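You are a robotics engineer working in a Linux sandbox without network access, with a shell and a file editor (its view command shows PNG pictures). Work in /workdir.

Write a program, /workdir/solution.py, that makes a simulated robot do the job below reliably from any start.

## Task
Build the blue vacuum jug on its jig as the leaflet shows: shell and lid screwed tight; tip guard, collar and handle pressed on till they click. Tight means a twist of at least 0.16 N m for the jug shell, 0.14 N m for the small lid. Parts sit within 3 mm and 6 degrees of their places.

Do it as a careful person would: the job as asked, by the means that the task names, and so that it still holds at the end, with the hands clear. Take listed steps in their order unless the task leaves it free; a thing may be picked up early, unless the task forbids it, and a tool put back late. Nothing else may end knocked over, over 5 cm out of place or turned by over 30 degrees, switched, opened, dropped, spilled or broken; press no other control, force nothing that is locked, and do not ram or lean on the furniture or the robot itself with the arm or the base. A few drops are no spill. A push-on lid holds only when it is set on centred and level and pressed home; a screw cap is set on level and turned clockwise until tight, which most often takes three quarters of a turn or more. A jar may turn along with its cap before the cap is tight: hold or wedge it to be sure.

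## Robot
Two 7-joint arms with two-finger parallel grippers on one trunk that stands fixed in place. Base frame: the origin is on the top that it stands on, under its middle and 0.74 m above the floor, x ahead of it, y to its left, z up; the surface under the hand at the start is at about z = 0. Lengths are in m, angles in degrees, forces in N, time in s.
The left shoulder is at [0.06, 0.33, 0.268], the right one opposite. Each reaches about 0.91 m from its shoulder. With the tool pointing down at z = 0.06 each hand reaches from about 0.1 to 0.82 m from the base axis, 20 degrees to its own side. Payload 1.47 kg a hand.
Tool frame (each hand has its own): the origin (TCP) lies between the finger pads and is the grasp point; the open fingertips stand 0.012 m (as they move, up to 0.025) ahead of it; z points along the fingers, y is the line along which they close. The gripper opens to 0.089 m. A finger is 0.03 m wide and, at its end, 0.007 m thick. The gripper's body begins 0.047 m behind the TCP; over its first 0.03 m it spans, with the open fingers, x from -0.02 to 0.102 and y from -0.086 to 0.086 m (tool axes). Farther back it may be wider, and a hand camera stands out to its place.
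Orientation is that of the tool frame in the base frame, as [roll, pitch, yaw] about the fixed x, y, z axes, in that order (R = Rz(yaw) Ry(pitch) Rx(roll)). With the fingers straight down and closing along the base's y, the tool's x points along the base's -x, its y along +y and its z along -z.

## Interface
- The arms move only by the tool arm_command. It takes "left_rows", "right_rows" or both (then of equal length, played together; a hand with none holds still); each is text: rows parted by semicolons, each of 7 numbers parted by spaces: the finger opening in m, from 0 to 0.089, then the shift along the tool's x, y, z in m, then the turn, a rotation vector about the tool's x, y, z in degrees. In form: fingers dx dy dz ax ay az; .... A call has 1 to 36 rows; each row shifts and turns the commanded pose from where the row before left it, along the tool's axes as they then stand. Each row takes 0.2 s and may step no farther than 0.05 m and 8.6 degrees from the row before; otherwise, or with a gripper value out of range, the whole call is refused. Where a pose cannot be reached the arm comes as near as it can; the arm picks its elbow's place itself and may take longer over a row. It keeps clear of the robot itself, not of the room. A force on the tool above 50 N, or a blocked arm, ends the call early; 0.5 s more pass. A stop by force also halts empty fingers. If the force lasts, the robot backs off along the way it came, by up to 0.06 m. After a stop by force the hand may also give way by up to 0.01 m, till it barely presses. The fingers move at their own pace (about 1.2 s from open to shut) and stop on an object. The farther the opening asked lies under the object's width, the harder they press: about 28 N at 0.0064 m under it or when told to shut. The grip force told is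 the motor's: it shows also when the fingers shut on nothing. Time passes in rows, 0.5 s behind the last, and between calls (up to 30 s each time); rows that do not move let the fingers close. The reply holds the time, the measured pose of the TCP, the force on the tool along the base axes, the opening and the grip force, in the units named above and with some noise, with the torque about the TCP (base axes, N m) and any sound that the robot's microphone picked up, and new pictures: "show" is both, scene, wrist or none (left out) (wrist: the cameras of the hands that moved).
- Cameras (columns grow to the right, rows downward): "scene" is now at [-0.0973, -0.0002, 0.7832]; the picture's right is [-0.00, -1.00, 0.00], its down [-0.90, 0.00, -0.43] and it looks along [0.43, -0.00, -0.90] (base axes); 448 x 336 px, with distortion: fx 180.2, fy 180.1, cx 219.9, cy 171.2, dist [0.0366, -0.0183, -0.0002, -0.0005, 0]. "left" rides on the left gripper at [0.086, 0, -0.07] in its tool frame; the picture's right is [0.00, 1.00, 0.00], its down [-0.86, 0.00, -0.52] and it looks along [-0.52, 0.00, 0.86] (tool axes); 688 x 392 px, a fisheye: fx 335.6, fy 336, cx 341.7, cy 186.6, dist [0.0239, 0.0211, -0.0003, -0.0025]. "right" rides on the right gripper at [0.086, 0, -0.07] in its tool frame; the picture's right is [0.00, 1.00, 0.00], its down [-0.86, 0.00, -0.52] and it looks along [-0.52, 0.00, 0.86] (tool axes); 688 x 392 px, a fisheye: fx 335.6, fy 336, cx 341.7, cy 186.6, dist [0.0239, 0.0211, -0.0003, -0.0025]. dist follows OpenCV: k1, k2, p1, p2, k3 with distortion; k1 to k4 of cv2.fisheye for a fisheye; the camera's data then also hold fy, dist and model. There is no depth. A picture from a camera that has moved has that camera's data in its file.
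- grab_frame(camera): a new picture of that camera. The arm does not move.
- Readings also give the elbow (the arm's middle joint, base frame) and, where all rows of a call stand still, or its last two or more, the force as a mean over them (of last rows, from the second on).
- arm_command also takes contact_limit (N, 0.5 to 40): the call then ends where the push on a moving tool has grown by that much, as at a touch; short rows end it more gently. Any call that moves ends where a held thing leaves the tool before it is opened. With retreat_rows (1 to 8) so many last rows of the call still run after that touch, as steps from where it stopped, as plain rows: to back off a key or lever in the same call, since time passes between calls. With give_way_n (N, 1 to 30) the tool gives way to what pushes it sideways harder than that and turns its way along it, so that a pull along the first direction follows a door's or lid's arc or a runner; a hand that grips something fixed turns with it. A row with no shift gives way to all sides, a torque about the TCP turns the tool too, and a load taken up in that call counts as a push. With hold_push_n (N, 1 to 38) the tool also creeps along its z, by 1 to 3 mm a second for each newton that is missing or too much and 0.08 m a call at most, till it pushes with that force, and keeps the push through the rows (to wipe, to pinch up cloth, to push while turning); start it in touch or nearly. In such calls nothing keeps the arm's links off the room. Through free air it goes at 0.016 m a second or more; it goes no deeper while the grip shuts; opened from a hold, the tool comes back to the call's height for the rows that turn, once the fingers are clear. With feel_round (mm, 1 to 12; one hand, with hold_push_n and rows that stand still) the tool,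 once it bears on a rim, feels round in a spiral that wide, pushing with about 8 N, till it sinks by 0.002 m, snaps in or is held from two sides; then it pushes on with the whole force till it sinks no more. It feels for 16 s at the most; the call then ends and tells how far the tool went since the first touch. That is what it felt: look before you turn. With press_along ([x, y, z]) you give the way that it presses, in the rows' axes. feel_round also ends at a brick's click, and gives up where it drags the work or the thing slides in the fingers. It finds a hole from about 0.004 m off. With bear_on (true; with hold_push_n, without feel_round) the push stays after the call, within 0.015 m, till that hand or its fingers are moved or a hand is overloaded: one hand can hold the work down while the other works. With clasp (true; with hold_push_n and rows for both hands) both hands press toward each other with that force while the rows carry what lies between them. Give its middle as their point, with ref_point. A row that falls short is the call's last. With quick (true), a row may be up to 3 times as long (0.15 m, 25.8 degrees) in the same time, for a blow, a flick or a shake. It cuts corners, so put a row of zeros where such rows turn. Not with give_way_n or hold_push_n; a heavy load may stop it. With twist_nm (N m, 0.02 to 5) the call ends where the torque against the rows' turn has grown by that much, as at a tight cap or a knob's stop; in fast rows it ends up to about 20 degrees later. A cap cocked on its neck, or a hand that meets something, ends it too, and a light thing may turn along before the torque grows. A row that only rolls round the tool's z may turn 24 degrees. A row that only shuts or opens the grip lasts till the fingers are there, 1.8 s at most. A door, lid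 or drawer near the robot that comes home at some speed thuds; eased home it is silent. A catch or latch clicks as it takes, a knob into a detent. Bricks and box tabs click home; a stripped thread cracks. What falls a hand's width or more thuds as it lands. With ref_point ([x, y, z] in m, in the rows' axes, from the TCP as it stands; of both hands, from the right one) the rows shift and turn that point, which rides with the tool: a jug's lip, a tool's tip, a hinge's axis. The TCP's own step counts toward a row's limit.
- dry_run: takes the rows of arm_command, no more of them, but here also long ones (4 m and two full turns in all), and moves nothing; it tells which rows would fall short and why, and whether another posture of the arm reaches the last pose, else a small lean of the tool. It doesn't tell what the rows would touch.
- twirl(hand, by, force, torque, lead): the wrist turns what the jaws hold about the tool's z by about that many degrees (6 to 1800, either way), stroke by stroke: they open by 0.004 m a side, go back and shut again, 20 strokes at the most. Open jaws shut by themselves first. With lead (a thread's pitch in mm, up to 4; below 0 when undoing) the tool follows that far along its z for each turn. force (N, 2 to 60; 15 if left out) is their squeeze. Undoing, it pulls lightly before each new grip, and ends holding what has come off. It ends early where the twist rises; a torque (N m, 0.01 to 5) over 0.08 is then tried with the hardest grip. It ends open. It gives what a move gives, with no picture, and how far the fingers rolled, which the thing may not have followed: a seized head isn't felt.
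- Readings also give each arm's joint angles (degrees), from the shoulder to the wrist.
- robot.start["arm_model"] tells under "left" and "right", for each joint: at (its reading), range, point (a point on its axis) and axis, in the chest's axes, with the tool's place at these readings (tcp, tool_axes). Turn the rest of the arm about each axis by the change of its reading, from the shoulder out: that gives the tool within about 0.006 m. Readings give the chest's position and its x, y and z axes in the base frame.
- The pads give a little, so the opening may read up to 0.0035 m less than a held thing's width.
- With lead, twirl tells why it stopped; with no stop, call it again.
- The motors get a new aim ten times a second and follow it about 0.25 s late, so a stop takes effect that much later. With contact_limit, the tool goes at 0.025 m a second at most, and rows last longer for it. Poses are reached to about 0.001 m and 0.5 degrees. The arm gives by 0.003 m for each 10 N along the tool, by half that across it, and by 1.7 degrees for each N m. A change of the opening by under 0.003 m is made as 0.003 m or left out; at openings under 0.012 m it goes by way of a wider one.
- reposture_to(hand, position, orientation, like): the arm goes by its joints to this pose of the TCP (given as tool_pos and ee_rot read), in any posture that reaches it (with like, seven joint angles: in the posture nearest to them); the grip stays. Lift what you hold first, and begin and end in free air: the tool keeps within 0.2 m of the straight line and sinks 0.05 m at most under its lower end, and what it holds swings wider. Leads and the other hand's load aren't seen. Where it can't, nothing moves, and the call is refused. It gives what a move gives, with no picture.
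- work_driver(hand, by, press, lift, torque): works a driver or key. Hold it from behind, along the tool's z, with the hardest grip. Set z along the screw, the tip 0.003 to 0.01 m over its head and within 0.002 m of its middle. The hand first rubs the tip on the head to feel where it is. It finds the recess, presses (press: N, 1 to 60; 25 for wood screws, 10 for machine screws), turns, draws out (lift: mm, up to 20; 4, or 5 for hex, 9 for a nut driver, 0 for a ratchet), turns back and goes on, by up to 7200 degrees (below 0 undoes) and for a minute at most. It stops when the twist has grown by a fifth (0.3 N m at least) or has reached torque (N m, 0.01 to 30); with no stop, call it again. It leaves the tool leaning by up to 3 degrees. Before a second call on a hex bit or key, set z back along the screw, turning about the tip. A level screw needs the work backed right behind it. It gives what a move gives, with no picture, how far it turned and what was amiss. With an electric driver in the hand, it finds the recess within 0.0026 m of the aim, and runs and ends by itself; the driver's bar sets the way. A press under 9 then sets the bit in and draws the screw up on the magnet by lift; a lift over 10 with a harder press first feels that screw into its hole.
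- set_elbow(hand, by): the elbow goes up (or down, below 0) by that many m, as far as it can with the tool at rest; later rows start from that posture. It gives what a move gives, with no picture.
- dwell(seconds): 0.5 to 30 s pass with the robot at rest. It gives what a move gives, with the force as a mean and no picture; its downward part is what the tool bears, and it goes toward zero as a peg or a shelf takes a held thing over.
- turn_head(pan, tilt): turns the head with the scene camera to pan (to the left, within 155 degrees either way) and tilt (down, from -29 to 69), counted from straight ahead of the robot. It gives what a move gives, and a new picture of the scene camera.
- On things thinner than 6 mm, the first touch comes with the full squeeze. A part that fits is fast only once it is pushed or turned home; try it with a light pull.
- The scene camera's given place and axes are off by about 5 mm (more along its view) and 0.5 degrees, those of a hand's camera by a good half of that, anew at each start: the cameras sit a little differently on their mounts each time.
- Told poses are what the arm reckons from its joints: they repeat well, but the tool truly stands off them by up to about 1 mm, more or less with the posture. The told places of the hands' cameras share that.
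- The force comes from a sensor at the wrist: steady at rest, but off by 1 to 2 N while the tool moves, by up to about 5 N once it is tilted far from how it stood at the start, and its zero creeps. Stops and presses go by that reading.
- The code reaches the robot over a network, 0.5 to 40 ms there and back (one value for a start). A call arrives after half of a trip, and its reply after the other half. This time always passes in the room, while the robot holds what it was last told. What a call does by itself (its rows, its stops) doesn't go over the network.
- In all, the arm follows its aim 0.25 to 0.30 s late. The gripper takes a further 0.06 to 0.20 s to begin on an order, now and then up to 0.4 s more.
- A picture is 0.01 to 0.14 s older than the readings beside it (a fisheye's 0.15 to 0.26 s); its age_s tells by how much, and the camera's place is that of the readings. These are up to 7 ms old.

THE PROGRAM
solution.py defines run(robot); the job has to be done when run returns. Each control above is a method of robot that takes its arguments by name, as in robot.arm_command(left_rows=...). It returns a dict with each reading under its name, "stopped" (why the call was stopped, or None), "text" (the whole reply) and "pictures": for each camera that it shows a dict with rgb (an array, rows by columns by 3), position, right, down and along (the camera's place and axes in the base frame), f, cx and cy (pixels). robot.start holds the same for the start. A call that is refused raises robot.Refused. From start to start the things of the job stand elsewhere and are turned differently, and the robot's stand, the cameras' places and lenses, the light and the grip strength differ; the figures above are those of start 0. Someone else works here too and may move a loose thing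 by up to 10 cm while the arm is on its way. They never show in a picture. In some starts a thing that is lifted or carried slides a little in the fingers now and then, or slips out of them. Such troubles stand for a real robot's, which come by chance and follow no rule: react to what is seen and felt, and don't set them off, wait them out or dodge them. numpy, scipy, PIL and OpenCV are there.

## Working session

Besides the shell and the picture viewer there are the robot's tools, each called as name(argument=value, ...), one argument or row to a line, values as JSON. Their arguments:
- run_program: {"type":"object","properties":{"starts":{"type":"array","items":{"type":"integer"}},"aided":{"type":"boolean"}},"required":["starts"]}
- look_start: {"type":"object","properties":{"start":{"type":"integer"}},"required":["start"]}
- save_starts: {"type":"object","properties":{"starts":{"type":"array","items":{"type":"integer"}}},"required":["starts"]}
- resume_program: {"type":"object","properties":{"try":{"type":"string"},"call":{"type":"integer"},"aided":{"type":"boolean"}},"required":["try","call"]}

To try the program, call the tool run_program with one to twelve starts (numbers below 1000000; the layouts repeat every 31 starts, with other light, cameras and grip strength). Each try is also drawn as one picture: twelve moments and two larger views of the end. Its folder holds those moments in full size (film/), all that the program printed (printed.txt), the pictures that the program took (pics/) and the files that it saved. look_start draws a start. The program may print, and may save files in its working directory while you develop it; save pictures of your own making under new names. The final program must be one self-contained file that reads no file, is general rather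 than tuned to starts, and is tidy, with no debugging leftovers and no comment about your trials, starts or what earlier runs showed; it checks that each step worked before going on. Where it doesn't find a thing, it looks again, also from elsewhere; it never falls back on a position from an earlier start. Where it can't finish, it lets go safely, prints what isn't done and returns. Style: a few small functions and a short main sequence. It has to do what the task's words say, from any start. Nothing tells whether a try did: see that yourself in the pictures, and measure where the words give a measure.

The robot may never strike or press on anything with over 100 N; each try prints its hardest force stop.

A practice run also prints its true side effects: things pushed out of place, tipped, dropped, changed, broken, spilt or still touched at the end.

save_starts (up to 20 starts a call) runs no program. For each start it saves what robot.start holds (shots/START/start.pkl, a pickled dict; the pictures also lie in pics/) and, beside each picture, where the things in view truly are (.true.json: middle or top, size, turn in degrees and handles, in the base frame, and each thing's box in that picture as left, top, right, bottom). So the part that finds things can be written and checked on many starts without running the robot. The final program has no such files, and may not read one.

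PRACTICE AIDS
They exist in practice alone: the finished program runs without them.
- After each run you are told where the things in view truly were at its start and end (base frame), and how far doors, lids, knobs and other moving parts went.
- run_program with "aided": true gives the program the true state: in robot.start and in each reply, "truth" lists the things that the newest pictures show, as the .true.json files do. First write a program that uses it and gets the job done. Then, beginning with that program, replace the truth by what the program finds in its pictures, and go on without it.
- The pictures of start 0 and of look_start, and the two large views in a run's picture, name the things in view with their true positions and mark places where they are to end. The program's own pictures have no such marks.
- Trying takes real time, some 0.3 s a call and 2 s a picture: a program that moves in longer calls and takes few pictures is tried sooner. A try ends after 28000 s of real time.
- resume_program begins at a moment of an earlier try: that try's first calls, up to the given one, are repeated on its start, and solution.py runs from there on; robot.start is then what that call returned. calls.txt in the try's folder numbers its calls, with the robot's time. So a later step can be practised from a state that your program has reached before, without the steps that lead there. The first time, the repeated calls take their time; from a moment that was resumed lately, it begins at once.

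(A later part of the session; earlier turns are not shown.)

```bash
cd /workdir; cat solution.py; cat dev/x22.py; wc -l src/*.py
```

```text
import sys; sys.path.insert(0,'/workdir/dev')
import x22
def run(robot): x22.run(robot)
"""stand the shell upside down by its rim, then recover it"""
import sys; sys.path.insert(0,'/workdir/dev')
import harness
from harness import *
import jug
def run(robot):
    cell=Cell(robot); step=STEP_OF[SHELL]
    try:
        cell.get_ready(); rim=step.spares[1]
        spots=lyings(cell,SHELL,turn('y',180))
        ch=plans(cell,rim.loads(SHELL,rim.leans),lambda l:putting(spots,l),[],cell.where)
        print('plans',len(ch))
        jug.put_down(cell,jug.take(cell,ch),[spots]); cell.in_work=SHELL
        for attempt in range(6):
            try:
                clear_hands(cell)
                if SHELL in cell.missing: jug.find_again(cell,step)
                print('shell',fmt(cell.where[SHELL]))
                if seat_plans(cell,step): print('READY'); break
                elif not (jug.restage(cell,step) or jug.drag(cell,SHELL)): raise Trouble('no arm can reach it')
            except Trouble as e: log('PRINT',e); print(e)
    except Exception as e: log(traceback.format_exc()); print('EXC',repr(e)[:200])
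    log('END')
   218 src/1_geometry.py
   130 src/2_parts.py
   373 src/3_vision.py
   391 src/4_arms.py
   209 src/5_cell.py
   422 src/6_steps.py
   345 src/7_work.py
  2088 total
```

run_program(
  starts=[337,341,333],
  aided=true,
)

```text
start 337: the program ran to its end; ended at 429 s after 237 calls; force stops 0; side effects: none; picture: runs/083_start337/film.png
truly, at the start (base frame, m): small base cap middle [0.198, 0.053, 0.01], turned 107.0 degrees; rubber cushion middle [0.5, 0.165, 0.006], turned -131.0 degrees; glass liner middle [0.367, 0.392, 0.068], turned -155.0 degrees; neck gasket middle [0.332, 0.15, 0.006], turned -158.0 degrees; trim ring middle [0.223, -0.291, 0.002], turned -35.0 degrees; short strainer middle [0.156, -0.121, 0.021], turned -73.0 degrees; tip guard middle [0.159, 0.205, 0.006], turned -105.0 degrees; jug shell middle [0.423, -0.003, 0.043], turned 9.0 degrees; spout collar middle [0.399, -0.155, 0.018], turned 82.0 degrees; jug handle middle [0.415, -0.351, 0.064], turned 90.0 degrees; small lid middle [0.26, -0.411, 0.016], turned 1.0 degrees; leaflet middle [0.584, -0.09, 0.133], turned -90.0 degrees
truly, at the end (base frame, m): small base cap middle [0.198, 0.053, 0.01], turned 107.0 degrees; rubber cushion middle [0.5, 0.165, 0.006], turned -131.0 degrees; glass liner middle [0.367, 0.392, 0.068], turned -155.0 degrees; neck gasket middle [0.332, 0.15, 0.006], turned -158.0 degrees; trim ring middle [0.223, -0.291, 0.002], turned -35.0 degrees; short strainer middle [0.156, -0.121, 0.021], turned -73.0 degrees; tip guard middle [0.159, 0.205, 0.006], turned -105.0 degrees; jug shell middle [0.28, 0.28, 0.068], turned 4.0 degrees; spout collar middle [0.399, -0.155, 0.018], turned 82.0 degrees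; jug handle middle [0.415, -0.351, 0.064], turned 90.0 degrees; small lid middle [0.26, -0.411, 0.016], turned 1.0 degrees
plans 5
shell [487.5 304.6 136.6] t179.6 y165.5
moving the shell to a free place
shell [321.1  26.   47.1] t93.6 y-150.0
moving the shell to a free place
it is not where it was
shell [305.6  54.   47.2] t93.6 y-158.8
moving the shell to a free place
shell [280. 280.   0.] t0.0 y30.0
READY

start 341: the program ran to its end; ended at 485 s after 276 calls; force stops 0; side effects: none; picture: runs/083_start341/film.png
truly, at the start (base frame, m): small base cap middle [0.16, 0.216, 0.01], turned -117.0 degrees; rubber cushion middle [0.395, -0.102, 0.006], turned -141.0 degrees; glass liner middle [0.225, 0.063, 0.068], turned -109.0 degrees; neck gasket middle [0.329, 0.274, 0.006], turned 102.0 degrees; trim ring middle [0.103, -0.168, 0.002], turned -49.0 degrees; short strainer middle [0.126, -0.071, 0.021], turned 15.0 degrees; tip guard middle [0.19, -0.008, 0.006], turned -40.0 degrees; jug shell middle [0.393, 0.097, 0.043], turned 67.0 degrees; spout collar middle [0.326, -0.294, 0.018], turned 28.0 degrees; jug handle middle [0.415, -0.351, 0.064], turned 90.0 degrees; small lid middle [0.364, -0.434, 0.016], turned 177.0 degrees; leaflet middle [0.584, -0.09, 0.133], turned -90.0 degrees
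truly, at the end (base frame, m): small base cap middle [0.16, 0.216, 0.01], turned -117.0 degrees; rubber cushion middle [0.395, -0.102, 0.006], turned -141.0 degrees; glass liner middle [0.225, 0.063, 0.068], turned -109.0 degrees; neck gasket middle [0.329, 0.274, 0.006], turned 102.0 degrees; trim ring middle [0.103, -0.168, 0.002], turned -49.0 degrees; short strainer middle [0.126, -0.071, 0.021], turned 15.0 degrees; tip guard middle [0.19, -0.008, 0.006], turned -40.0 degrees; jug shell middle [0.218, -0.498, 0.068], turned 86.0 degrees; spout collar middle [0.326, -0.294, 0.018], turned 28.0 degrees; jug handle middle [0.415, -0.351, 0.064], turned 90.0 degrees; small lid middle [0.364, -0.434, 0.016], turned 177.0 degrees
plans 5
shell [466.8 370.6 136.5] t179.8 y103.6
moving the shell to a free place
shell [ 278.9 -534.    47.1] t93.6 y-30.0
moving the shell to a free place
it is not where it was
shell [ 272.6 -409.8   47.1] t93.5 y-36.6
moving the shell to a free place
shell [514.  418.9  47.1] t93.6 y60.0
moving the shell to a free place
shell [ 220. -500.    0.] t0.0 y120.0
READY

start 333: the program ran to its end; ended at 378 s after 216 calls; force stops 0; side effects: none; picture: runs/083_start333/film.png
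truly, at the start (base frame, m): small base cap middle [0.205, 0.259, 0.01], turned -157.0 degrees; rubber cushion middle [0.399, 0.476, 0.006], turned -155.0 degrees; glass liner middle [0.405, 0.38, 0.072], turned -90.0 degrees; neck gasket middle [0.4, 0.212, 0.006], turned 100.0 degrees; trim ring middle [0.214, -0.008, 0.002], turned 166.0 degrees; short strainer middle [0.142, -0.093, 0.021], turned 91.0 degrees; tip guard middle [0.338, 0.263, 0.006], turned 40.0 degrees; jug shell middle [0.439, 0.069, 0.042], turned 37.0 degrees; spout collar middle [0.349, -0.287, 0.018], turned 152.0 degrees; jug handle middle [0.415, -0.151, 0.064], turned 90.0 degrees; small lid middle [0.175, -0.233, 0.016], turned -56.0 degrees; leaflet middle [0.584, 0.11, 0.133], turned -90.0 degrees
truly, at the end (base frame, m): small base cap middle [0.205, 0.259, 0.01], turned -157.0 degrees; rubber cushion middle [0.399, 0.476, 0.006], turned -155.0 degrees; glass liner middle [0.405, 0.38, 0.072], turned -90.0 degrees; neck gasket middle [0.4, 0.212, 0.006], turned 100.0 degrees; trim ring middle [0.214, -0.008, 0.002], turned 166.0 degrees; short strainer middle [0.142, -0.093, 0.021], turned 91.0 degrees; tip guard middle [0.338, 0.263, 0.006], turned 40.0 degrees; jug shell middle [0.481, -0.39, 0.068], turned 176.0 degrees; spout collar middle [0.349, -0.287, 0.018], turned 152.0 degrees; jug handle middle [0.415, -0.151, 0.064], turned 90.0 degrees; small lid middle [0.175, -0.233, 0.016], turned -56.0 degrees; leaflet middle [0.584, 0.11, 0.133], turned -90.0 degrees
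plans 5
shell [375.2 -24.5 136.5] t179.8 y-165.2
moving the shell to a free place
shell [260.  341.7  47.1] t93.6 y-90.0
moving the shell to a free place
shell [ 480.  -390.2    0. ] t0.0 y-60.0
READY
```

```bash
cd /workdir; cat src/4_arms.py src/5_cell.py
```

```text
# ---------------------------------------------------------------- arms

CAMERA = Pose([0.086, 0, -0.07], turn("y", -31) @ turn("z", 90))
COLUMN = Shape([(0, 0), (68, 0), (80, 35), (80, 100), (62, 135), (62, 320), (0, 320)], rims=[(62, 320)])
GIRTH = np.array([(0, -0.034, 0, 0.018), (0, 0.034, 0, 0.018)])  # the robot keeps these balls off its columns too
PADS = 18
LONGEST_LEG = np.array([50, 50, 50, 50, 30, 30, 70])
BENDING = 0.25 * MM
POSTURES = np.array([[-0.7 * swing, -10, swing, 130, 0, 55, 0] for swing in (0, -30, 30, -60, 60)], float)


def finger_reach(opening):
    """How far the fingertips stand ahead of the TCP; the jaws swing on 55 mm links."""
    return math.sqrt(0.055 ** 2 - (opening / 2 - 0.009) ** 2) - 0.030


def hand_balls(opening, load=None):
    """Balls (x, y, z, radius; tool frame) that cover the hand, those of the pads first and those of its load last."""
    tip, half = finger_reach(opening), opening / 2
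    balls = [(x, s * (half + r), tip - back, r) for s in (-1, 1) for x in (-0.011, 0, 0.011)
             for back, r in ((0.004, 0.004), (0.016, 0.006), (0.030, 0.007))]
    for s in (-1, 1):
        balls += [(0, s * (half + 0.014), tip - 0.047, 0.014), (0, s * (half + 0.030), tip - 0.070, 0.013)]
        balls += [(x, s * 0.042, -0.059, 0.013) for x in (-0.015, 0.015)]
        balls += [(0, s * 0.022, z, 0.034) for z in (-0.080, -0.120)]
    balls += [(-0.04, 0, -0.098, 0.026), (0.055, 0, -0.105, 0.015), (0.088, 0, -0.080, 0.024)]
    balls += [(0, 0, z, 0.046) for z in (-0.170, -0.215, -0.255)]
    return np.vstack([balls, load.balls]) if load else np.array(balls)


def gap(balls, pose, solids):
    """The least gap between the solids and balls that ride with the pose."""
    return min((solid(pose.apply(balls[:, :3])) - balls[:, 3]).min() for solid in solids)


def lifted(tool, height):
    """The tool raised by that much. Near an arm's column, which bulges, it is drawn outward too."""
    away = (tool.p - [0.06, math.copysign(0.33, tool.p[1]), 0]) * [1, 1, 0]
    return tool.shifted(height * (UP + away / norm(away) * np.clip((0.15 - norm(away)) / 0.09, 0, 0.5)))


def hand_shape(opening):
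    """The fingers and the hand's body, as far as they stand in the camera's way."""
    tip, half = finger_reach(opening) / MM, opening / 2 / MM
    finger = [(16, half + 0.5, half + 9, tip - 45, tip + 1), (13, half + 4, half + 18, tip - 60, tip - 7),
              (17, max(half - 14, 0), half + 42, -75, tip - 42), (36, 0, 57, -150, -45)]
    return Shape(blocks=[[(-x, x), sorted((s * inner, s * outer)), (back, front)]
                         for x, inner, outer, back, front in finger for s in (-1, 1)])


@dataclass
class Load:
    """A part in the hand, how it is held and its pose in the tool frame. `cost` tells how awkward the grip is, `rest`
    is how the part can be set down from it, and `swing` how far it may swing (radians)."""
    part: Thing
    hold: "Hold"
    pose: Pose
    cost: float = 0.0
    rest: Pose = field(default_factory=Pose)
    sighting: Sighting = None
    swing: float = 0.0

    @property
    def balls(self):
        points = np.vstack(self.part.shape.hulls)
        points = self.pose.apply(points[np.linspace(0, len(points) - 1, 60).astype(int)])
        return np.column_stack([points, 2 * MM + self.swing * norm(points)])


class Chain:
    """Kinematics of one arm, for many postures at a time (joint angles in degrees)."""

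    def __init__(self, model, chest):
        self.zero, self.range = np.array(model["at"]), np.array(model["range"])
        self.points = np.array(model["point"] + [model["tcp"]]) + chest
        self.axes = np.array(model["axis"]) / norm(model["axis"])[:, None]
        self.tool = np.array(model["tool_axes"]).T

    def forward(self, q):
        """Tool places and axes, and the joints' places and axes."""
        R, p = np.tile(np.eye(3), (len(q), 1, 1)), np.tile(self.points[0], (len(q), 1))
        places, axes = [], []
        for i, angle in enumerate(np.radians(q - self.zero).T[..., None, None]):
            places.append(p)
            axes.append(R @ self.axes[i])
            cross = np.cross(np.eye(3), self.axes[i])
            R = R @ (np.eye(3) + np.sin(angle) * cross + (1 - np.cos(angle)) * (cross @ cross))
            p = p + R @ (self.points[i + 1] - self.points[i])
        return p, R @ self.tool, np.stack(places, 1), np.stack(axes, 1)

    def solve(self, poses, seeds, steps=25):
        """Postures near the seeds that reach the poses, and which of them do. Joint 3 stays as seeded."""
        goal_p, goal_R = np.array([g.p for g in poses]), np.array([g.R for g in poses])
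        q = np.array(seeds, float)
        for _ in range(steps):
            p, R, places, axes = self.forward(q)
            error = np.hstack([goal_p - p, 0.3 * Rotation.from_matrix(goal_R @ R.transpose(0, 2, 1)).as_rotvec()])
            J = np.concatenate([np.cross(axes, p[:, None] - places), 0.3 * axes], 2)
            J[:, 2] = 0
            step = (J @ np.linalg.solve(J.transpose(0, 2, 1) @ J + 1e-4 * np.eye(6), error[..., None]))[..., 0]
            q += np.degrees(step) * np.minimum(1, 0.6 / (abs(step).max(1, keepdims=True) + 1e-9))
            q[:, ::2] = wrap(q[:, ::2])
        return q, (norm(error) < 0.5 * MM) & (self.slack(q) > 1)

    def slack(self, q):
        return np.minimum(q - self.range[:, 0], self.range[:, 1] - q).min(1)

    def balls(self, q, hand):
        """Centres of balls that cover hand, wrist, forearm, elbow and upper arm, and their radii."""
        p, R, places, axes = self.forward(q)
        shoulder, elbow, wrist = places[:, 1], places[:, 3], places[:, 4]
        along = np.sign(((elbow - wrist) * axes[:, 4]).sum(1, keepdims=True)) * axes[:, 4]
        links = [wrist + k * along for k in (0, 0.08, 0.16, 0.24)]
        links += [elbow + k * axes[:, 3] for k in (-0.07, 0, 0.07)]
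        links += [shoulder + k * (places[:, 2] - shoulder) for k in (0.65, 0.35)]
        centres = np.concatenate([p[:, None] + hand[:, :3] @ R.transpose(0, 2, 1), np.stack(links, 1)], 1)
        return centres, np.append(hand[:, 3], [0.062] * len(links))


class Arm:
    """One arm: its readings, its camera, straight moves of the tool and planned moves by the joints."""

    def __init__(self, cell, side):
        self.cell, self.side = cell, side
        self.chain = Chain(cell.robot.start["arm_model"][side], cell.robot.start["chest position"])
        self.shoulder = self.chain.points[0]
        self.outward = 1 if side == "left" else -1
        self.opening = OPEN
        self.aimed = self.pose
        self.mount = Pose()
        self.load = None
        self.shunned, self.trail = np.full((1, 7), 999.0), []

    def reading(self, name):
        return self.cell.readings[f"{self.side}_{name}"]

    @property
    def pose(self):
        return Pose(self.reading("tool_pos"), turn("xyz", self.reading("ee_rot")))

    @property
    def joints(self):
        return np.array(self.reading("joint angles"))

    @property
    def wound(self):
        """How far the wrist is turned clockwise from the middle of its range."""
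        return -self.outward * self.joints[6]

    @property
    def width(self):
        return self.reading("grip_width")

    @property
    def force(self):
        return np.array(self.reading("force"))

    @property
    def load_pose(self):
        return self.pose @ self.load.pose

    def rows(self, poses):
        """One row for each of the poses. Rows count from the commanded pose, `aimed`."""
        steps = [a.inverse() @ b for a, b in zip([self.aimed, *poses], poses)]
        rows = [(self.opening, *step.p, *Rotation.from_matrix(step.R).as_rotvec(degrees=True)) for step in steps]
        return {f"{self.side}_rows": "; ".join(" ".join(f"{value:.6f}" for value in row) for row in rows)}

    def can_follow(self, poses):
        """Whether the robot would let the tool go on through the poses. If not, this posture is shunned from now on."""
        short = "fall short" in self.cell.robot.dry_run(**self.rows(poses))["text"]
        if short:
            self.shun(self.joints)
        return not short

    def follow(self, poses, **options):
        """Lead the tool through the poses."""
        reply = self.cell.call("arm_command", **self.rows(poses), **options)
        way, self.aimed = poses[-1].p - self.aimed.p, poses[-1]
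        if "on the row's line" in reply["text"]:
            self.aimed = self.aimed.shifted(way * (way @ (self.pose.p - self.aimed.p)) / max(way @ way, 1e-12))
        elif "hold_push_n" in options and not reply["stopped"]:
            self.aimed = Pose(self.pose.p, self.aimed.R)
        elif reply["stopped"] or norm(self.pose.p - self.aimed.p) > 0.005 + MM * norm(self.force):
            self.aimed = self.pose
            why = reply["stopped"] or "it fell short"
            if "twist_nm" not in options or "left the tool" in why or "its limit" in why:
                self.halt(why)
        return reply

    def halt(self, why):
        """The arm runs on a little after a stop, and further rows count from where it comes to rest."""
        self.cell.call("dwell", seconds=0.5)
        self.aimed = self.pose
        raise Trouble(f"the {self.side} hand did not get there ({why})")

    def wait(self, rows=1, **options):
        return self.follow([self.aimed] * rows, **options)

    def fingers(self, opening):
        self.opening = float(np.clip(opening, 0, OPEN))
        self.wait(2)

    def move(self, goal, step=0.02, **options):
        """Move the tool along a straight line; tells whether a touch ended the move."""
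        now = self.aimed
        by = np.append(goal.p - now.p, Rotation.from_matrix(goal.R @ now.R.T).as_rotvec(degrees=True))
        count = int(np.clip(math.ceil(max(norm(by[:3]) / step, norm(by[3:]) / 6)), 1, 36))
        return bool(self.follow([nudged(now, by * (k + 1) / count) for k in range(count)], **options)["stopped"])

    def rise(self, height, step=0.02, **options):
        return self.move(self.aimed.shifted(height * UP), step, **options)

    def ease(self):
        """Take back a push that was held through a call."""
        self.wait(8, hold_push_n=1, give_way_n=1)

    def press(self, force, done):
        """Bear down step by step, up to that force or till `done(how far the tool has sunk)`, then ease off.
        The arm bends outward under the push, so its aim is led inward against that."""
        start, slack = self.pose.p, self.force
        inward = (self.shoulder - start) * [1, 1, 0] / norm((self.shoulder - start)[:2])
        while (self.force - slack)[2] < force and not done(start[2] - self.pose.p[2]):
            aside = (start - self.pose.p + BENDING * (self.force - slack)) * [0.7, 0.7, 0]
            depth = np.clip((force - (self.force - slack)[2]) * BENDING, MM, 2 * MM)
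            self.move(self.aimed.shifted(aside + depth * (0.4 * inward - UP)))
        self.move(Pose([*start[:2], self.pose.p[2] + 0.5 * MM], self.aimed.R), step=0.003)

    def twist(self, about, degrees, rate=6, **options):
        """Turn the tool clockwise about the vertical through a point; tells whether a torque ended the turn."""
        count = math.ceil(abs(degrees) / rate)
        poses = [self.aimed.spun(-degrees * (k + 1) / count, about) for k in range(count)]
        return bool(self.follow(poses, **options)["stopped"])

    def settle(self, goal, point=(0, 0, 0)):
        """Move to the goal, and correct what the arm's sag and coarse steps leave over at a point of the tool frame."""
        self.move(goal)
        miss = goal.apply(point) - self.pose.apply(point)
        if abs(miss).max() > 0.65 * MM:
            self.move(goal.shifted(miss.round(3) * (abs(miss) > 0.65 * MM)))

    def grasp(self, load, pose):
        """Shut the fingers on a part that lies at `pose`; they centre it between them."""
        self.load = replace(load)
        self.fingers(load.hold.width - load.hold.squeeze)
        self.load.pose = load.pose.shifted(self.pose.inverse().apply((pose @ load.pose.inverse()).p) * [1, 0, 1])
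        self.check_grip()

    def holds(self):
        """Whether the fingers stand and press as they should on the part that they took."""
        if not self.load:
            return False
        if self.reading("gripper_force") < 1:
            self.wait(3)
        hold = self.load.hold
        return -min(0.0035, 0.8 * hold.squeeze) < self.width - hold.width < 0.003 and self.reading("gripper_force") > 1

    def check_grip(self):
        if not self.holds():
            raise Trouble(f"the fingers stand at {self.width / MM:.1f} mm, not at {self.load.hold.width / MM:.1f}")

    def release(self):
        self.cell.last[self.load.part] = self.load_pose
        opening, self.load = self.load.hold.width + 0.009, None
        self.fingers(opening)

    def withdraw(self):
        """Draw the hand back along its fingers, or upward where there is no room behind it."""
        goals = [self.aimed.backed(back).shifted(up * UP) for back, up in ((0.057, 0), (0.04, 0.04), (0, 0.057))]
        rooms = np.minimum(self.room_at(goals, self.cell.solids([self.cell.in_work])), 0.002)
        for room, goal in sorted(zip(rooms, goals), key=lambda pair: -pair[0]):
            if room > rooms.max() - 0.004 and self.can_follow([goal]):
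                self.move(self.aimed.shifted(0.2 * (goal.p - self.aimed.p)), step=0.004)
                self.move(goal)
                return

    def look(self, blinds=()):
        picture = self.wait(show="wrist")["pictures"][self.side]
        return View(picture, self.mount, [hand_shape(self.width).at(self.pose), *blinds])

    def room(self, q, solids, opening=None, load=None):
        """For each posture, the least gap to the solids, the bench and the robot itself."""
        hand, bare = hand_balls(self.width if opening is None else opening, load or self.load), len(hand_balls(OPEN))
        centres, radii = self.chain.balls(q, np.vstack([GIRTH, hand]))
        column = COLUMN.distance(centres[:, :len(hand) + 4] - self.shoulder * [1, 1, 0]) - radii[:len(hand) + 4]
        centres, radii = centres[:, 2:], radii[2:]
        gaps = np.min([solid(centres) for solid in solids], 0) - radii
        above = (centres[..., 2] - radii)[:, :bare]
        above[:, :PADS] += np.where(above[:, :PADS] > -2 * MM, 1, 0)
        other = self.cell.other(self)
        others, other_radii = other.chain.balls(other.joints[None], hand_balls(OPEN, other.load)[PADS:])
        between = (norm(centres[:, PADS:, None] - others[0]) - radii[PADS:, None] - other_radii).min((1, 2))
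        beside = (cylinder(Pose(other.shoulder), 0.085, -0.3, 0.05)(centres) - radii).min(1)
        return np.min([gaps.min(1), above.min(1), column.min(1), between - 0.03, beside - 0.01], 0)

    def room_at(self, poses, solids):
        """The room that the arm would have at each of the poses, going there from its present posture."""
        q, good = self.chain.solve(poses, [self.joints] * len(poses))
        return np.where(good, self.room(q, solids), -1)
< truncated lines 300-319 >
...e 35)
            room = self.room(q, solids, opening, load)
            good &= (room > 0.002) & self.allowed(q) & ((k == 0) | (abs(q - before).max(1) < 70))
            cost = cost + np.maximum(0, 1 - room / 0.025) ** 2 * 8 + np.maximum(0, 1 - self.chain.slack(q) / 25) * 2
            cost = cost + np.maximum(0, 1 - q[:, 3] / 60) * 4 + np.maximum(0, -45 - q[:, 1]) / 5 + abs(q[:, 6]) / 200
            first = (first if k else q)[good]
            q, cost, index = q[good], cost[good], index[good]
            if not len(q):
                return []
        return [(cost[i], index[i], first[i]) for i in np.argsort(cost)]

    def route(self, goal, solids, swing=0.2):
        """The postures of a clear way from the present one to `goal`, a low one with a load; empty if there is none.
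        The postures that the arm has lately come through are among those tried."""
        ends, solids = np.array([self.joints, goal]), [*solids, lambda points: points[..., 2]]
        shifts = [(x, y, z) for z in (0.05, 0.12, 0.22)
                  for x, y in ((0, 0), (0.07, 0), (-0.07, 0), (0, 0.07), (0, -0.07))]
        poses = [Pose(p + by, R) for p, R in zip(*self.chain.forward(ends)[:2]) for by in shifts]
        vias, good = self.chain.solve(poses, np.repeat(ends, len(shifts), 0), steps=15)
        rests = [[pan, lift - 25, 0, 115 - lift, 0, 65 + 2 * lift, ends[:, 6].mean()]
                 for pan in (0, 30, 60) for lift in (-5, 10)]
        nodes = np.vstack([ends, vias[good], rests, *self.trail[-12:]])
        load = self.load and replace(self.load, swing=swing)
        gaps = self.room(nodes, solids, load=load)
        usable = (gaps > 0.015) & self.allowed(nodes) | (np.arange(len(nodes)) < 2)
        nodes, gaps = nodes[usable], np.minimum(0.02, gaps[usable] - 0.003)
        heights = self.chain.forward(nodes)[0][:, 2] * bool(load)
        lengths = norm((nodes[:, None] - nodes) * [1, 1, 1, 1, 0.4, 0.6, 0.2]) + 25 + 400 * heights
        clear = set()
        while True:
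            total, before = dijkstra(lengths, indices=0, return_predecessors=True)
            if total[1] > 1e4:
                return []
            path = [1]
            while path[0]:
                path.insert(0, before[path[0]])
            for a, b in set(zip(path, path[1:])) - clear:
                t = np.linspace(0, 1, 5 + int(abs(nodes[a] - nodes[b]).max() / 2))
                along = np.clip(np.minimum(t, 1 - t) * lengths[a, b] / 60 - 0.3, 0, 1)
                wanted = along * 0.02 + (1 - along) * np.where(t < 0.5, gaps[a], gaps[b])
                if (self.room(nodes[a] + np.outer(t, nodes[b] - nodes[a]), solids, load=load) >= wanted).all():
                    clear.add((a, b))
                else:
                    lengths[a, b] = 1e5
            if clear.issuperset(zip(path, path[1:])):
                return list(nodes[path])

    def travel(self, goal, solids):
        """Go by the joints to the posture `goal`, in legs too short to stray far; tells whether it got there."""
        path = self.route(goal, solids) or self.route(goal, solids, swing=0.05)
        self.trail += path[:-1]
        legs = [np.linspace(a, b, 2 + int(abs((b - a) / LONGEST_LEG).max()))[1:] for a, b in zip(path, path[1:])]
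        for q in itertools.chain(*legs):
            pose = Pose(*(part[0] for part in self.chain.forward(q[None])[:2]))
            try:
                reply = self.cell.call("reposture_to", hand=self.side, position=pose.p.tolist(), like=q.tolist(),
                                       orientation=Rotation.from_matrix(pose.R).as_euler("xyz", degrees=True).tolist())
            except self.cell.robot.Refused:
                self.shun(q)
                return False
            self.aimed = pose
            if reply["stopped"] or norm(self.force) > 20:
                self.shun(goal)
                self.halt(reply["stopped"] or "it touches something")
        return bool(path)

    def go(self, ways, skip=()):
        """Go to the first pose of the best of the ways that can be reached; returns that way, or None."""
        for _, index, q in self.options(ways, self.cell.solids(skip))[:8]:
            if self.travel(q, self.cell.solids()):
                return ways[index]
        return None



# ---------------------------------------------------------------- the work cell

SEARCH_ORDER = [JIG, LEAFLET, SHELL, GASKET, RING, STRAINER, LID, COLLAR, CAP, CUSHION, GUARD, STAND, LINER, CUP]
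OVERVIEWS = [(0.30, 0.10), (0.30, -0.10), (0.30, 0.38), (0.30, -0.34), (0.47, 0.36), (0.17, 0.12), (0.47, -0.34),
             (0.36, 0.50), (0.17, -0.14), (0.42, 0.0), (0.55, 0.44), (0.55, -0.44), (0.20, 0.48), (0.20, -0.48)]
TILES, TILE = list(itertools.product((0.12, 0.36, 0.58), (-0.46, -0.15, 0.15, 0.46))), np.array([0.16, 0.16, 0.015])
HEAD_POLE = cylinder(Pose([-0.01, 0, 0]), 0.06, 0, 0.9)
HALF_BENCH = 0.63


class Cell:
    """The robot with its latest readings, and where the things on its bench are known to be. `in_work` is the part
    whose place would be in doubt after a trouble, and `engaged` the one that is caught in the jug but not yet home."""

    def __init__(self, robot):
        self.robot, self.readings = robot, dict(robot.start)
        self.arms = [Arm(self, "left"), Arm(self, "right")]
        self.where, self.last = {}, {}
        self.missing = set(SEARCH_ORDER)
        self.built, self.in_work, self.engaged = [], None, None
        self.heard = ""
        centres, radii = self.arms[0].chain.balls(self.arms[0].joints[None], hand_balls(OPEN))
        self.wall = max(HALF_BENCH - 0.1, (centres[..., 1] + radii).max() + 0.01)

    def call(self, name, **arguments):
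        reply = getattr(self.robot, name)(**arguments)
        self.readings.update(reply)
        self.heard += "".join(line for line in reply["text"].splitlines() if line.startswith("heard"))
        return reply

    def enter(self, thing, pose):
        """Note where a thing is. The stand is found with the handle on it."""
        self.where[thing] = pose
        self.missing.discard(thing)
        if thing is STAND:
            self.where[HANDLE] = pose @ ON_STAND

    def lose(self, thing):
        """The thing is no longer known to be where it was."""
        if thing in self.where:
            self.last[thing] = self.where.pop(thing)
        self.missing.add(thing)

    def other(self, arm):
        return self.arms[arm is self.arms[0]]

    def solids(self, skip=(), where=None):
        """What an arm has to keep clear of. While things are missing, that is all the space they could fill."""
        solids = [thing.solid(pose) for thing, pose in (where or self.where).items() if thing not in skip]
        wall = self.where[JIG].p[1] + HALF_BENCH if JIG in self.where else self.wall
        solids += [HEAD_POLE, lambda points: wall - points[..., 1]]
        if self.missing:
            span = max(thing.span for thing in self.missing) + 0.01
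            solids += [cylinder(self.where[part], 0.05, 0, part.shape.height + span) for part in self.built]
            solids.append(lambda points: points[..., 2] - span)
        return solids

    def blinds(self, *but):
        return [thing.solid(pose) for thing, pose in self.where.items() if thing not in but]

    def park(self, arm):
        """Bring an arm to its rest, unless it holds something."""
        rests = [Pose([x, y * arm.outward, 0.36], tool_down(0)) for x, y in ((0.33, 0.36), (0.38, 0.30))]
        for _ in range(3):
            if arm.load or any(norm(arm.pose.p - rest.p) < 0.01 or arm.go([[rest]]) for rest in rests):
                return
            arm.withdraw()
        raise Trouble(f"the {arm.side} arm finds no way to its rest")

    def overview(self, spot, views):
        """Add a picture from above that spot to the views, if a hand gets there."""
        arm = self.arms[bool(spot[1] < 0)]
        self.park(self.other(arm))
        for lean in (-31, -15, -45):
            tools = [tool_down(yaw, lean) for yaw in (0, 180)]
            if arm.go([[Pose([*spot, 0] - R @ CAMERA.apply(0.45 * UP), R)] for R in tools]):
                views.append(arm.look())
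                for thing in self.where:
                    self.mark(thing, views[-1:])
                return

    def search(self, things, least):
        """Look from above one spot after another, `least` of them at least, till the things are found."""
        views = []
        for spot in OVERVIEWS:
            self.overview(spot, views)
            if len(views) >= least and self.identify(things, views):
                break
        for arm in self.arms:
            self.park(arm)
        if not self.missing.isdisjoint([JIG, LEAFLET]):
            raise Trouble("the jig or the leaflet is not found")

    def mark(self, thing, views):
        for view in views:
            if thing is LEAFLET:
                view.blinds.append(thing.solid(self.where[thing]))
            elif thing is not CUP:
                view.claim(thing.shape, self.where[thing])

    def hints(self, thing):
        """Places worth a look for a thing that others may hide: the cup under the liner, the leaflet behind the jig."""
        if thing is CUP and LINER in self.where:
            return [Pose(self.where[LINER].p * [1, 1, 0])]
        if thing is LEAFLET and JIG in self.where:
            return [Pose(self.where[JIG].p + [0.19, aside, 0]) for aside in (-0.08, 0, 0.08)]
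        return []

    def identify(self, things, views):
        """Enter those of the missing things that the views show; tells whether that was all of them."""
        for thing in [thing for thing in things if thing in self.missing]:
            hints = self.hints(thing)
            pose = find(thing, views, hints)
            if pose and min(norm((thing.middle(pose) - view.pose.p)[:2]) for view in views) > 0.2:
                self.overview(thing.middle(pose)[:2], views)
                pose = find(thing, views, hints)
            if pose:
                self.enter(thing, thing.settled(pose))
                self.mark(thing, views)
        return self.missing.isdisjoint(things)

    def mask(self, view):
        """Leave the arms' columns and the known things on the bench out of a picture."""
        for arm in self.arms:
            view.claim(COLUMN, Pose(arm.shoulder * [1, 1, 0]))
        for thing, pose in self.where.items():
            if thing not in (JIG, *self.built):
                (view.claim if thing in (LEAFLET, SHELL, LINER, HANDLE) else view.discount)(thing.shape, pose)
        return view

    def look_around(self, point, distance):
        """Pictures of a place from up to four sides; from lower down if one hand looks at what the other holds."""
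        views, arms = [], sorted((arm for arm in self.arms if not arm.load), key=lambda arm: norm(arm.shoulder - point))
        leans = (0, -15) if len(arms) == 2 else (35, 15, 0)
        for yaw in heading(point - arms[0].shoulder) + np.array([-135, -45, 45, 135]):
            tools = [tool_down(yaw + aside, lean) for lean in leans for aside in (0, -20, 20)]
            for arm, away in itertools.product(arms, distance + np.array([0, 0.05, 0.1, 0.18])):
                self.park(self.other(arm))
                if arm.go([[Pose(point - R @ CAMERA.apply([0, -0.1 * away, away]), R)] for R in tools]):
                    if arm.opening < OPEN:
                        arm.fingers(OPEN)
                    views.append(arm.look(self.blinds()))
                    views[-1].claim(hand_shape(arm.width), arm.pose)
                    break
        return views

    def scan(self, thing, middle, half, hints):
        """The rating and the pose of what looks most like the thing, with its lowest point in a box."""
        views = [self.mask(view) for view in self.look_around(middle + thing.span / 4 * UP, 0.2 + half[0] / 3)]
        if len(views) < 2:
            return 0, None
        poses = [view.locate(thing, hint, 0.003) for hint in hints for view in views]
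        poses += hunt(thing, views, np.maximum(middle - half, [-1, -1, 0]), middle + half)
        poses = [fit_all(thing.shape, pose, views) for pose in poses]
        solids = [*self.blinds(STAND, LEAFLET), lambda points: points[..., 2]]
        return max(((rating(thing, pose, views, solids), pose) for pose in poses), key=lambda rated: rated[0])

    def recover(self, thing, places=()):
        """Hunt for a thing that may lie any way up: in the places given as (middle, half size, poses worth a try),
        then near where it last was, then all over the bench. What looks like it gets a closer look."""
        jig = self.where[JIG]
        last = thing.middle(self.last.get(thing, jig))[:2]
        spots = [last, *sorted(np.array(TILES) + [0, jig.p[1]], key=lambda spot: norm(spot - last))]
        best, found = 0.6 * thing.likely, None
        for middle, half, hints in [*places, *((np.append(spot, TILE[2]), TILE, []) for spot in spots)]:
            score, pose = self.scan(thing, middle, half, hints)
            if score > 0.6 * thing.likely:
                lowest = thing.middle(pose) - thing.shape.depth(pose.R) * UP
                closer = self.scan(thing, lowest, np.array([0.015, 0.015, 0.006]), [pose])
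                score, pose = closer if closer[0] > 0.75 * score else (0.75 * score, pose)
            if score > best:
                best, found = score, pose
            if best > thing.likely:
                break
        for arm in self.arms:
            self.park(arm)
        if not found:
            raise Trouble(f"the {thing.name} is not found")
        self.enter(thing, thing.settled(found))

    def study_jig(self, arm, stations):
        """Pictures of the jig from the stations, each given as a heading and a height of the tool."""
        self.park(self.other(arm))
        jig, views = self.where[JIG], []
        for yaw, height in stations:
            yaw += heading(jig.p - arm.shoulder)
            for up in (0, 0.03, 0.08):
                if arm.go([[Pose(jig.p + (height + up) * UP, tool_down(yaw + d))] for d in (0, -20, 20)]):
                    views.append(arm.look(self.blinds(JIG)))
                    break
        return views

    def get_ready(self):
        """Find all things, and find out how each hand's camera sits on its mount."""
        for arm in self.arms:
            arm.rise(0.38 - arm.pose.p[2])
        self.search([JIG, LEAFLET], least=2)
        views = {arm: self.study_jig(arm, [(-45, 0.2), (135, 0.2)]) for arm in self.arms}
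        for arm in self.arms:
            arm.mount, self.where[JIG] = calibrate(views[arm], self.where[JIG])
        self.lose(LEAFLET)
        self.search(SEARCH_ORDER, least=4)
        for thing in [thing for thing in SEARCH_ORDER if thing in self.missing]:
            self.recover(thing)
        for arm in self.arms:
            views[arm] += self.study_jig(arm, [(90, 0.075), (-90, 0.075)])
            arm.mount, self.where[JIG] = calibrate(views[arm], self.where[JIG])
```

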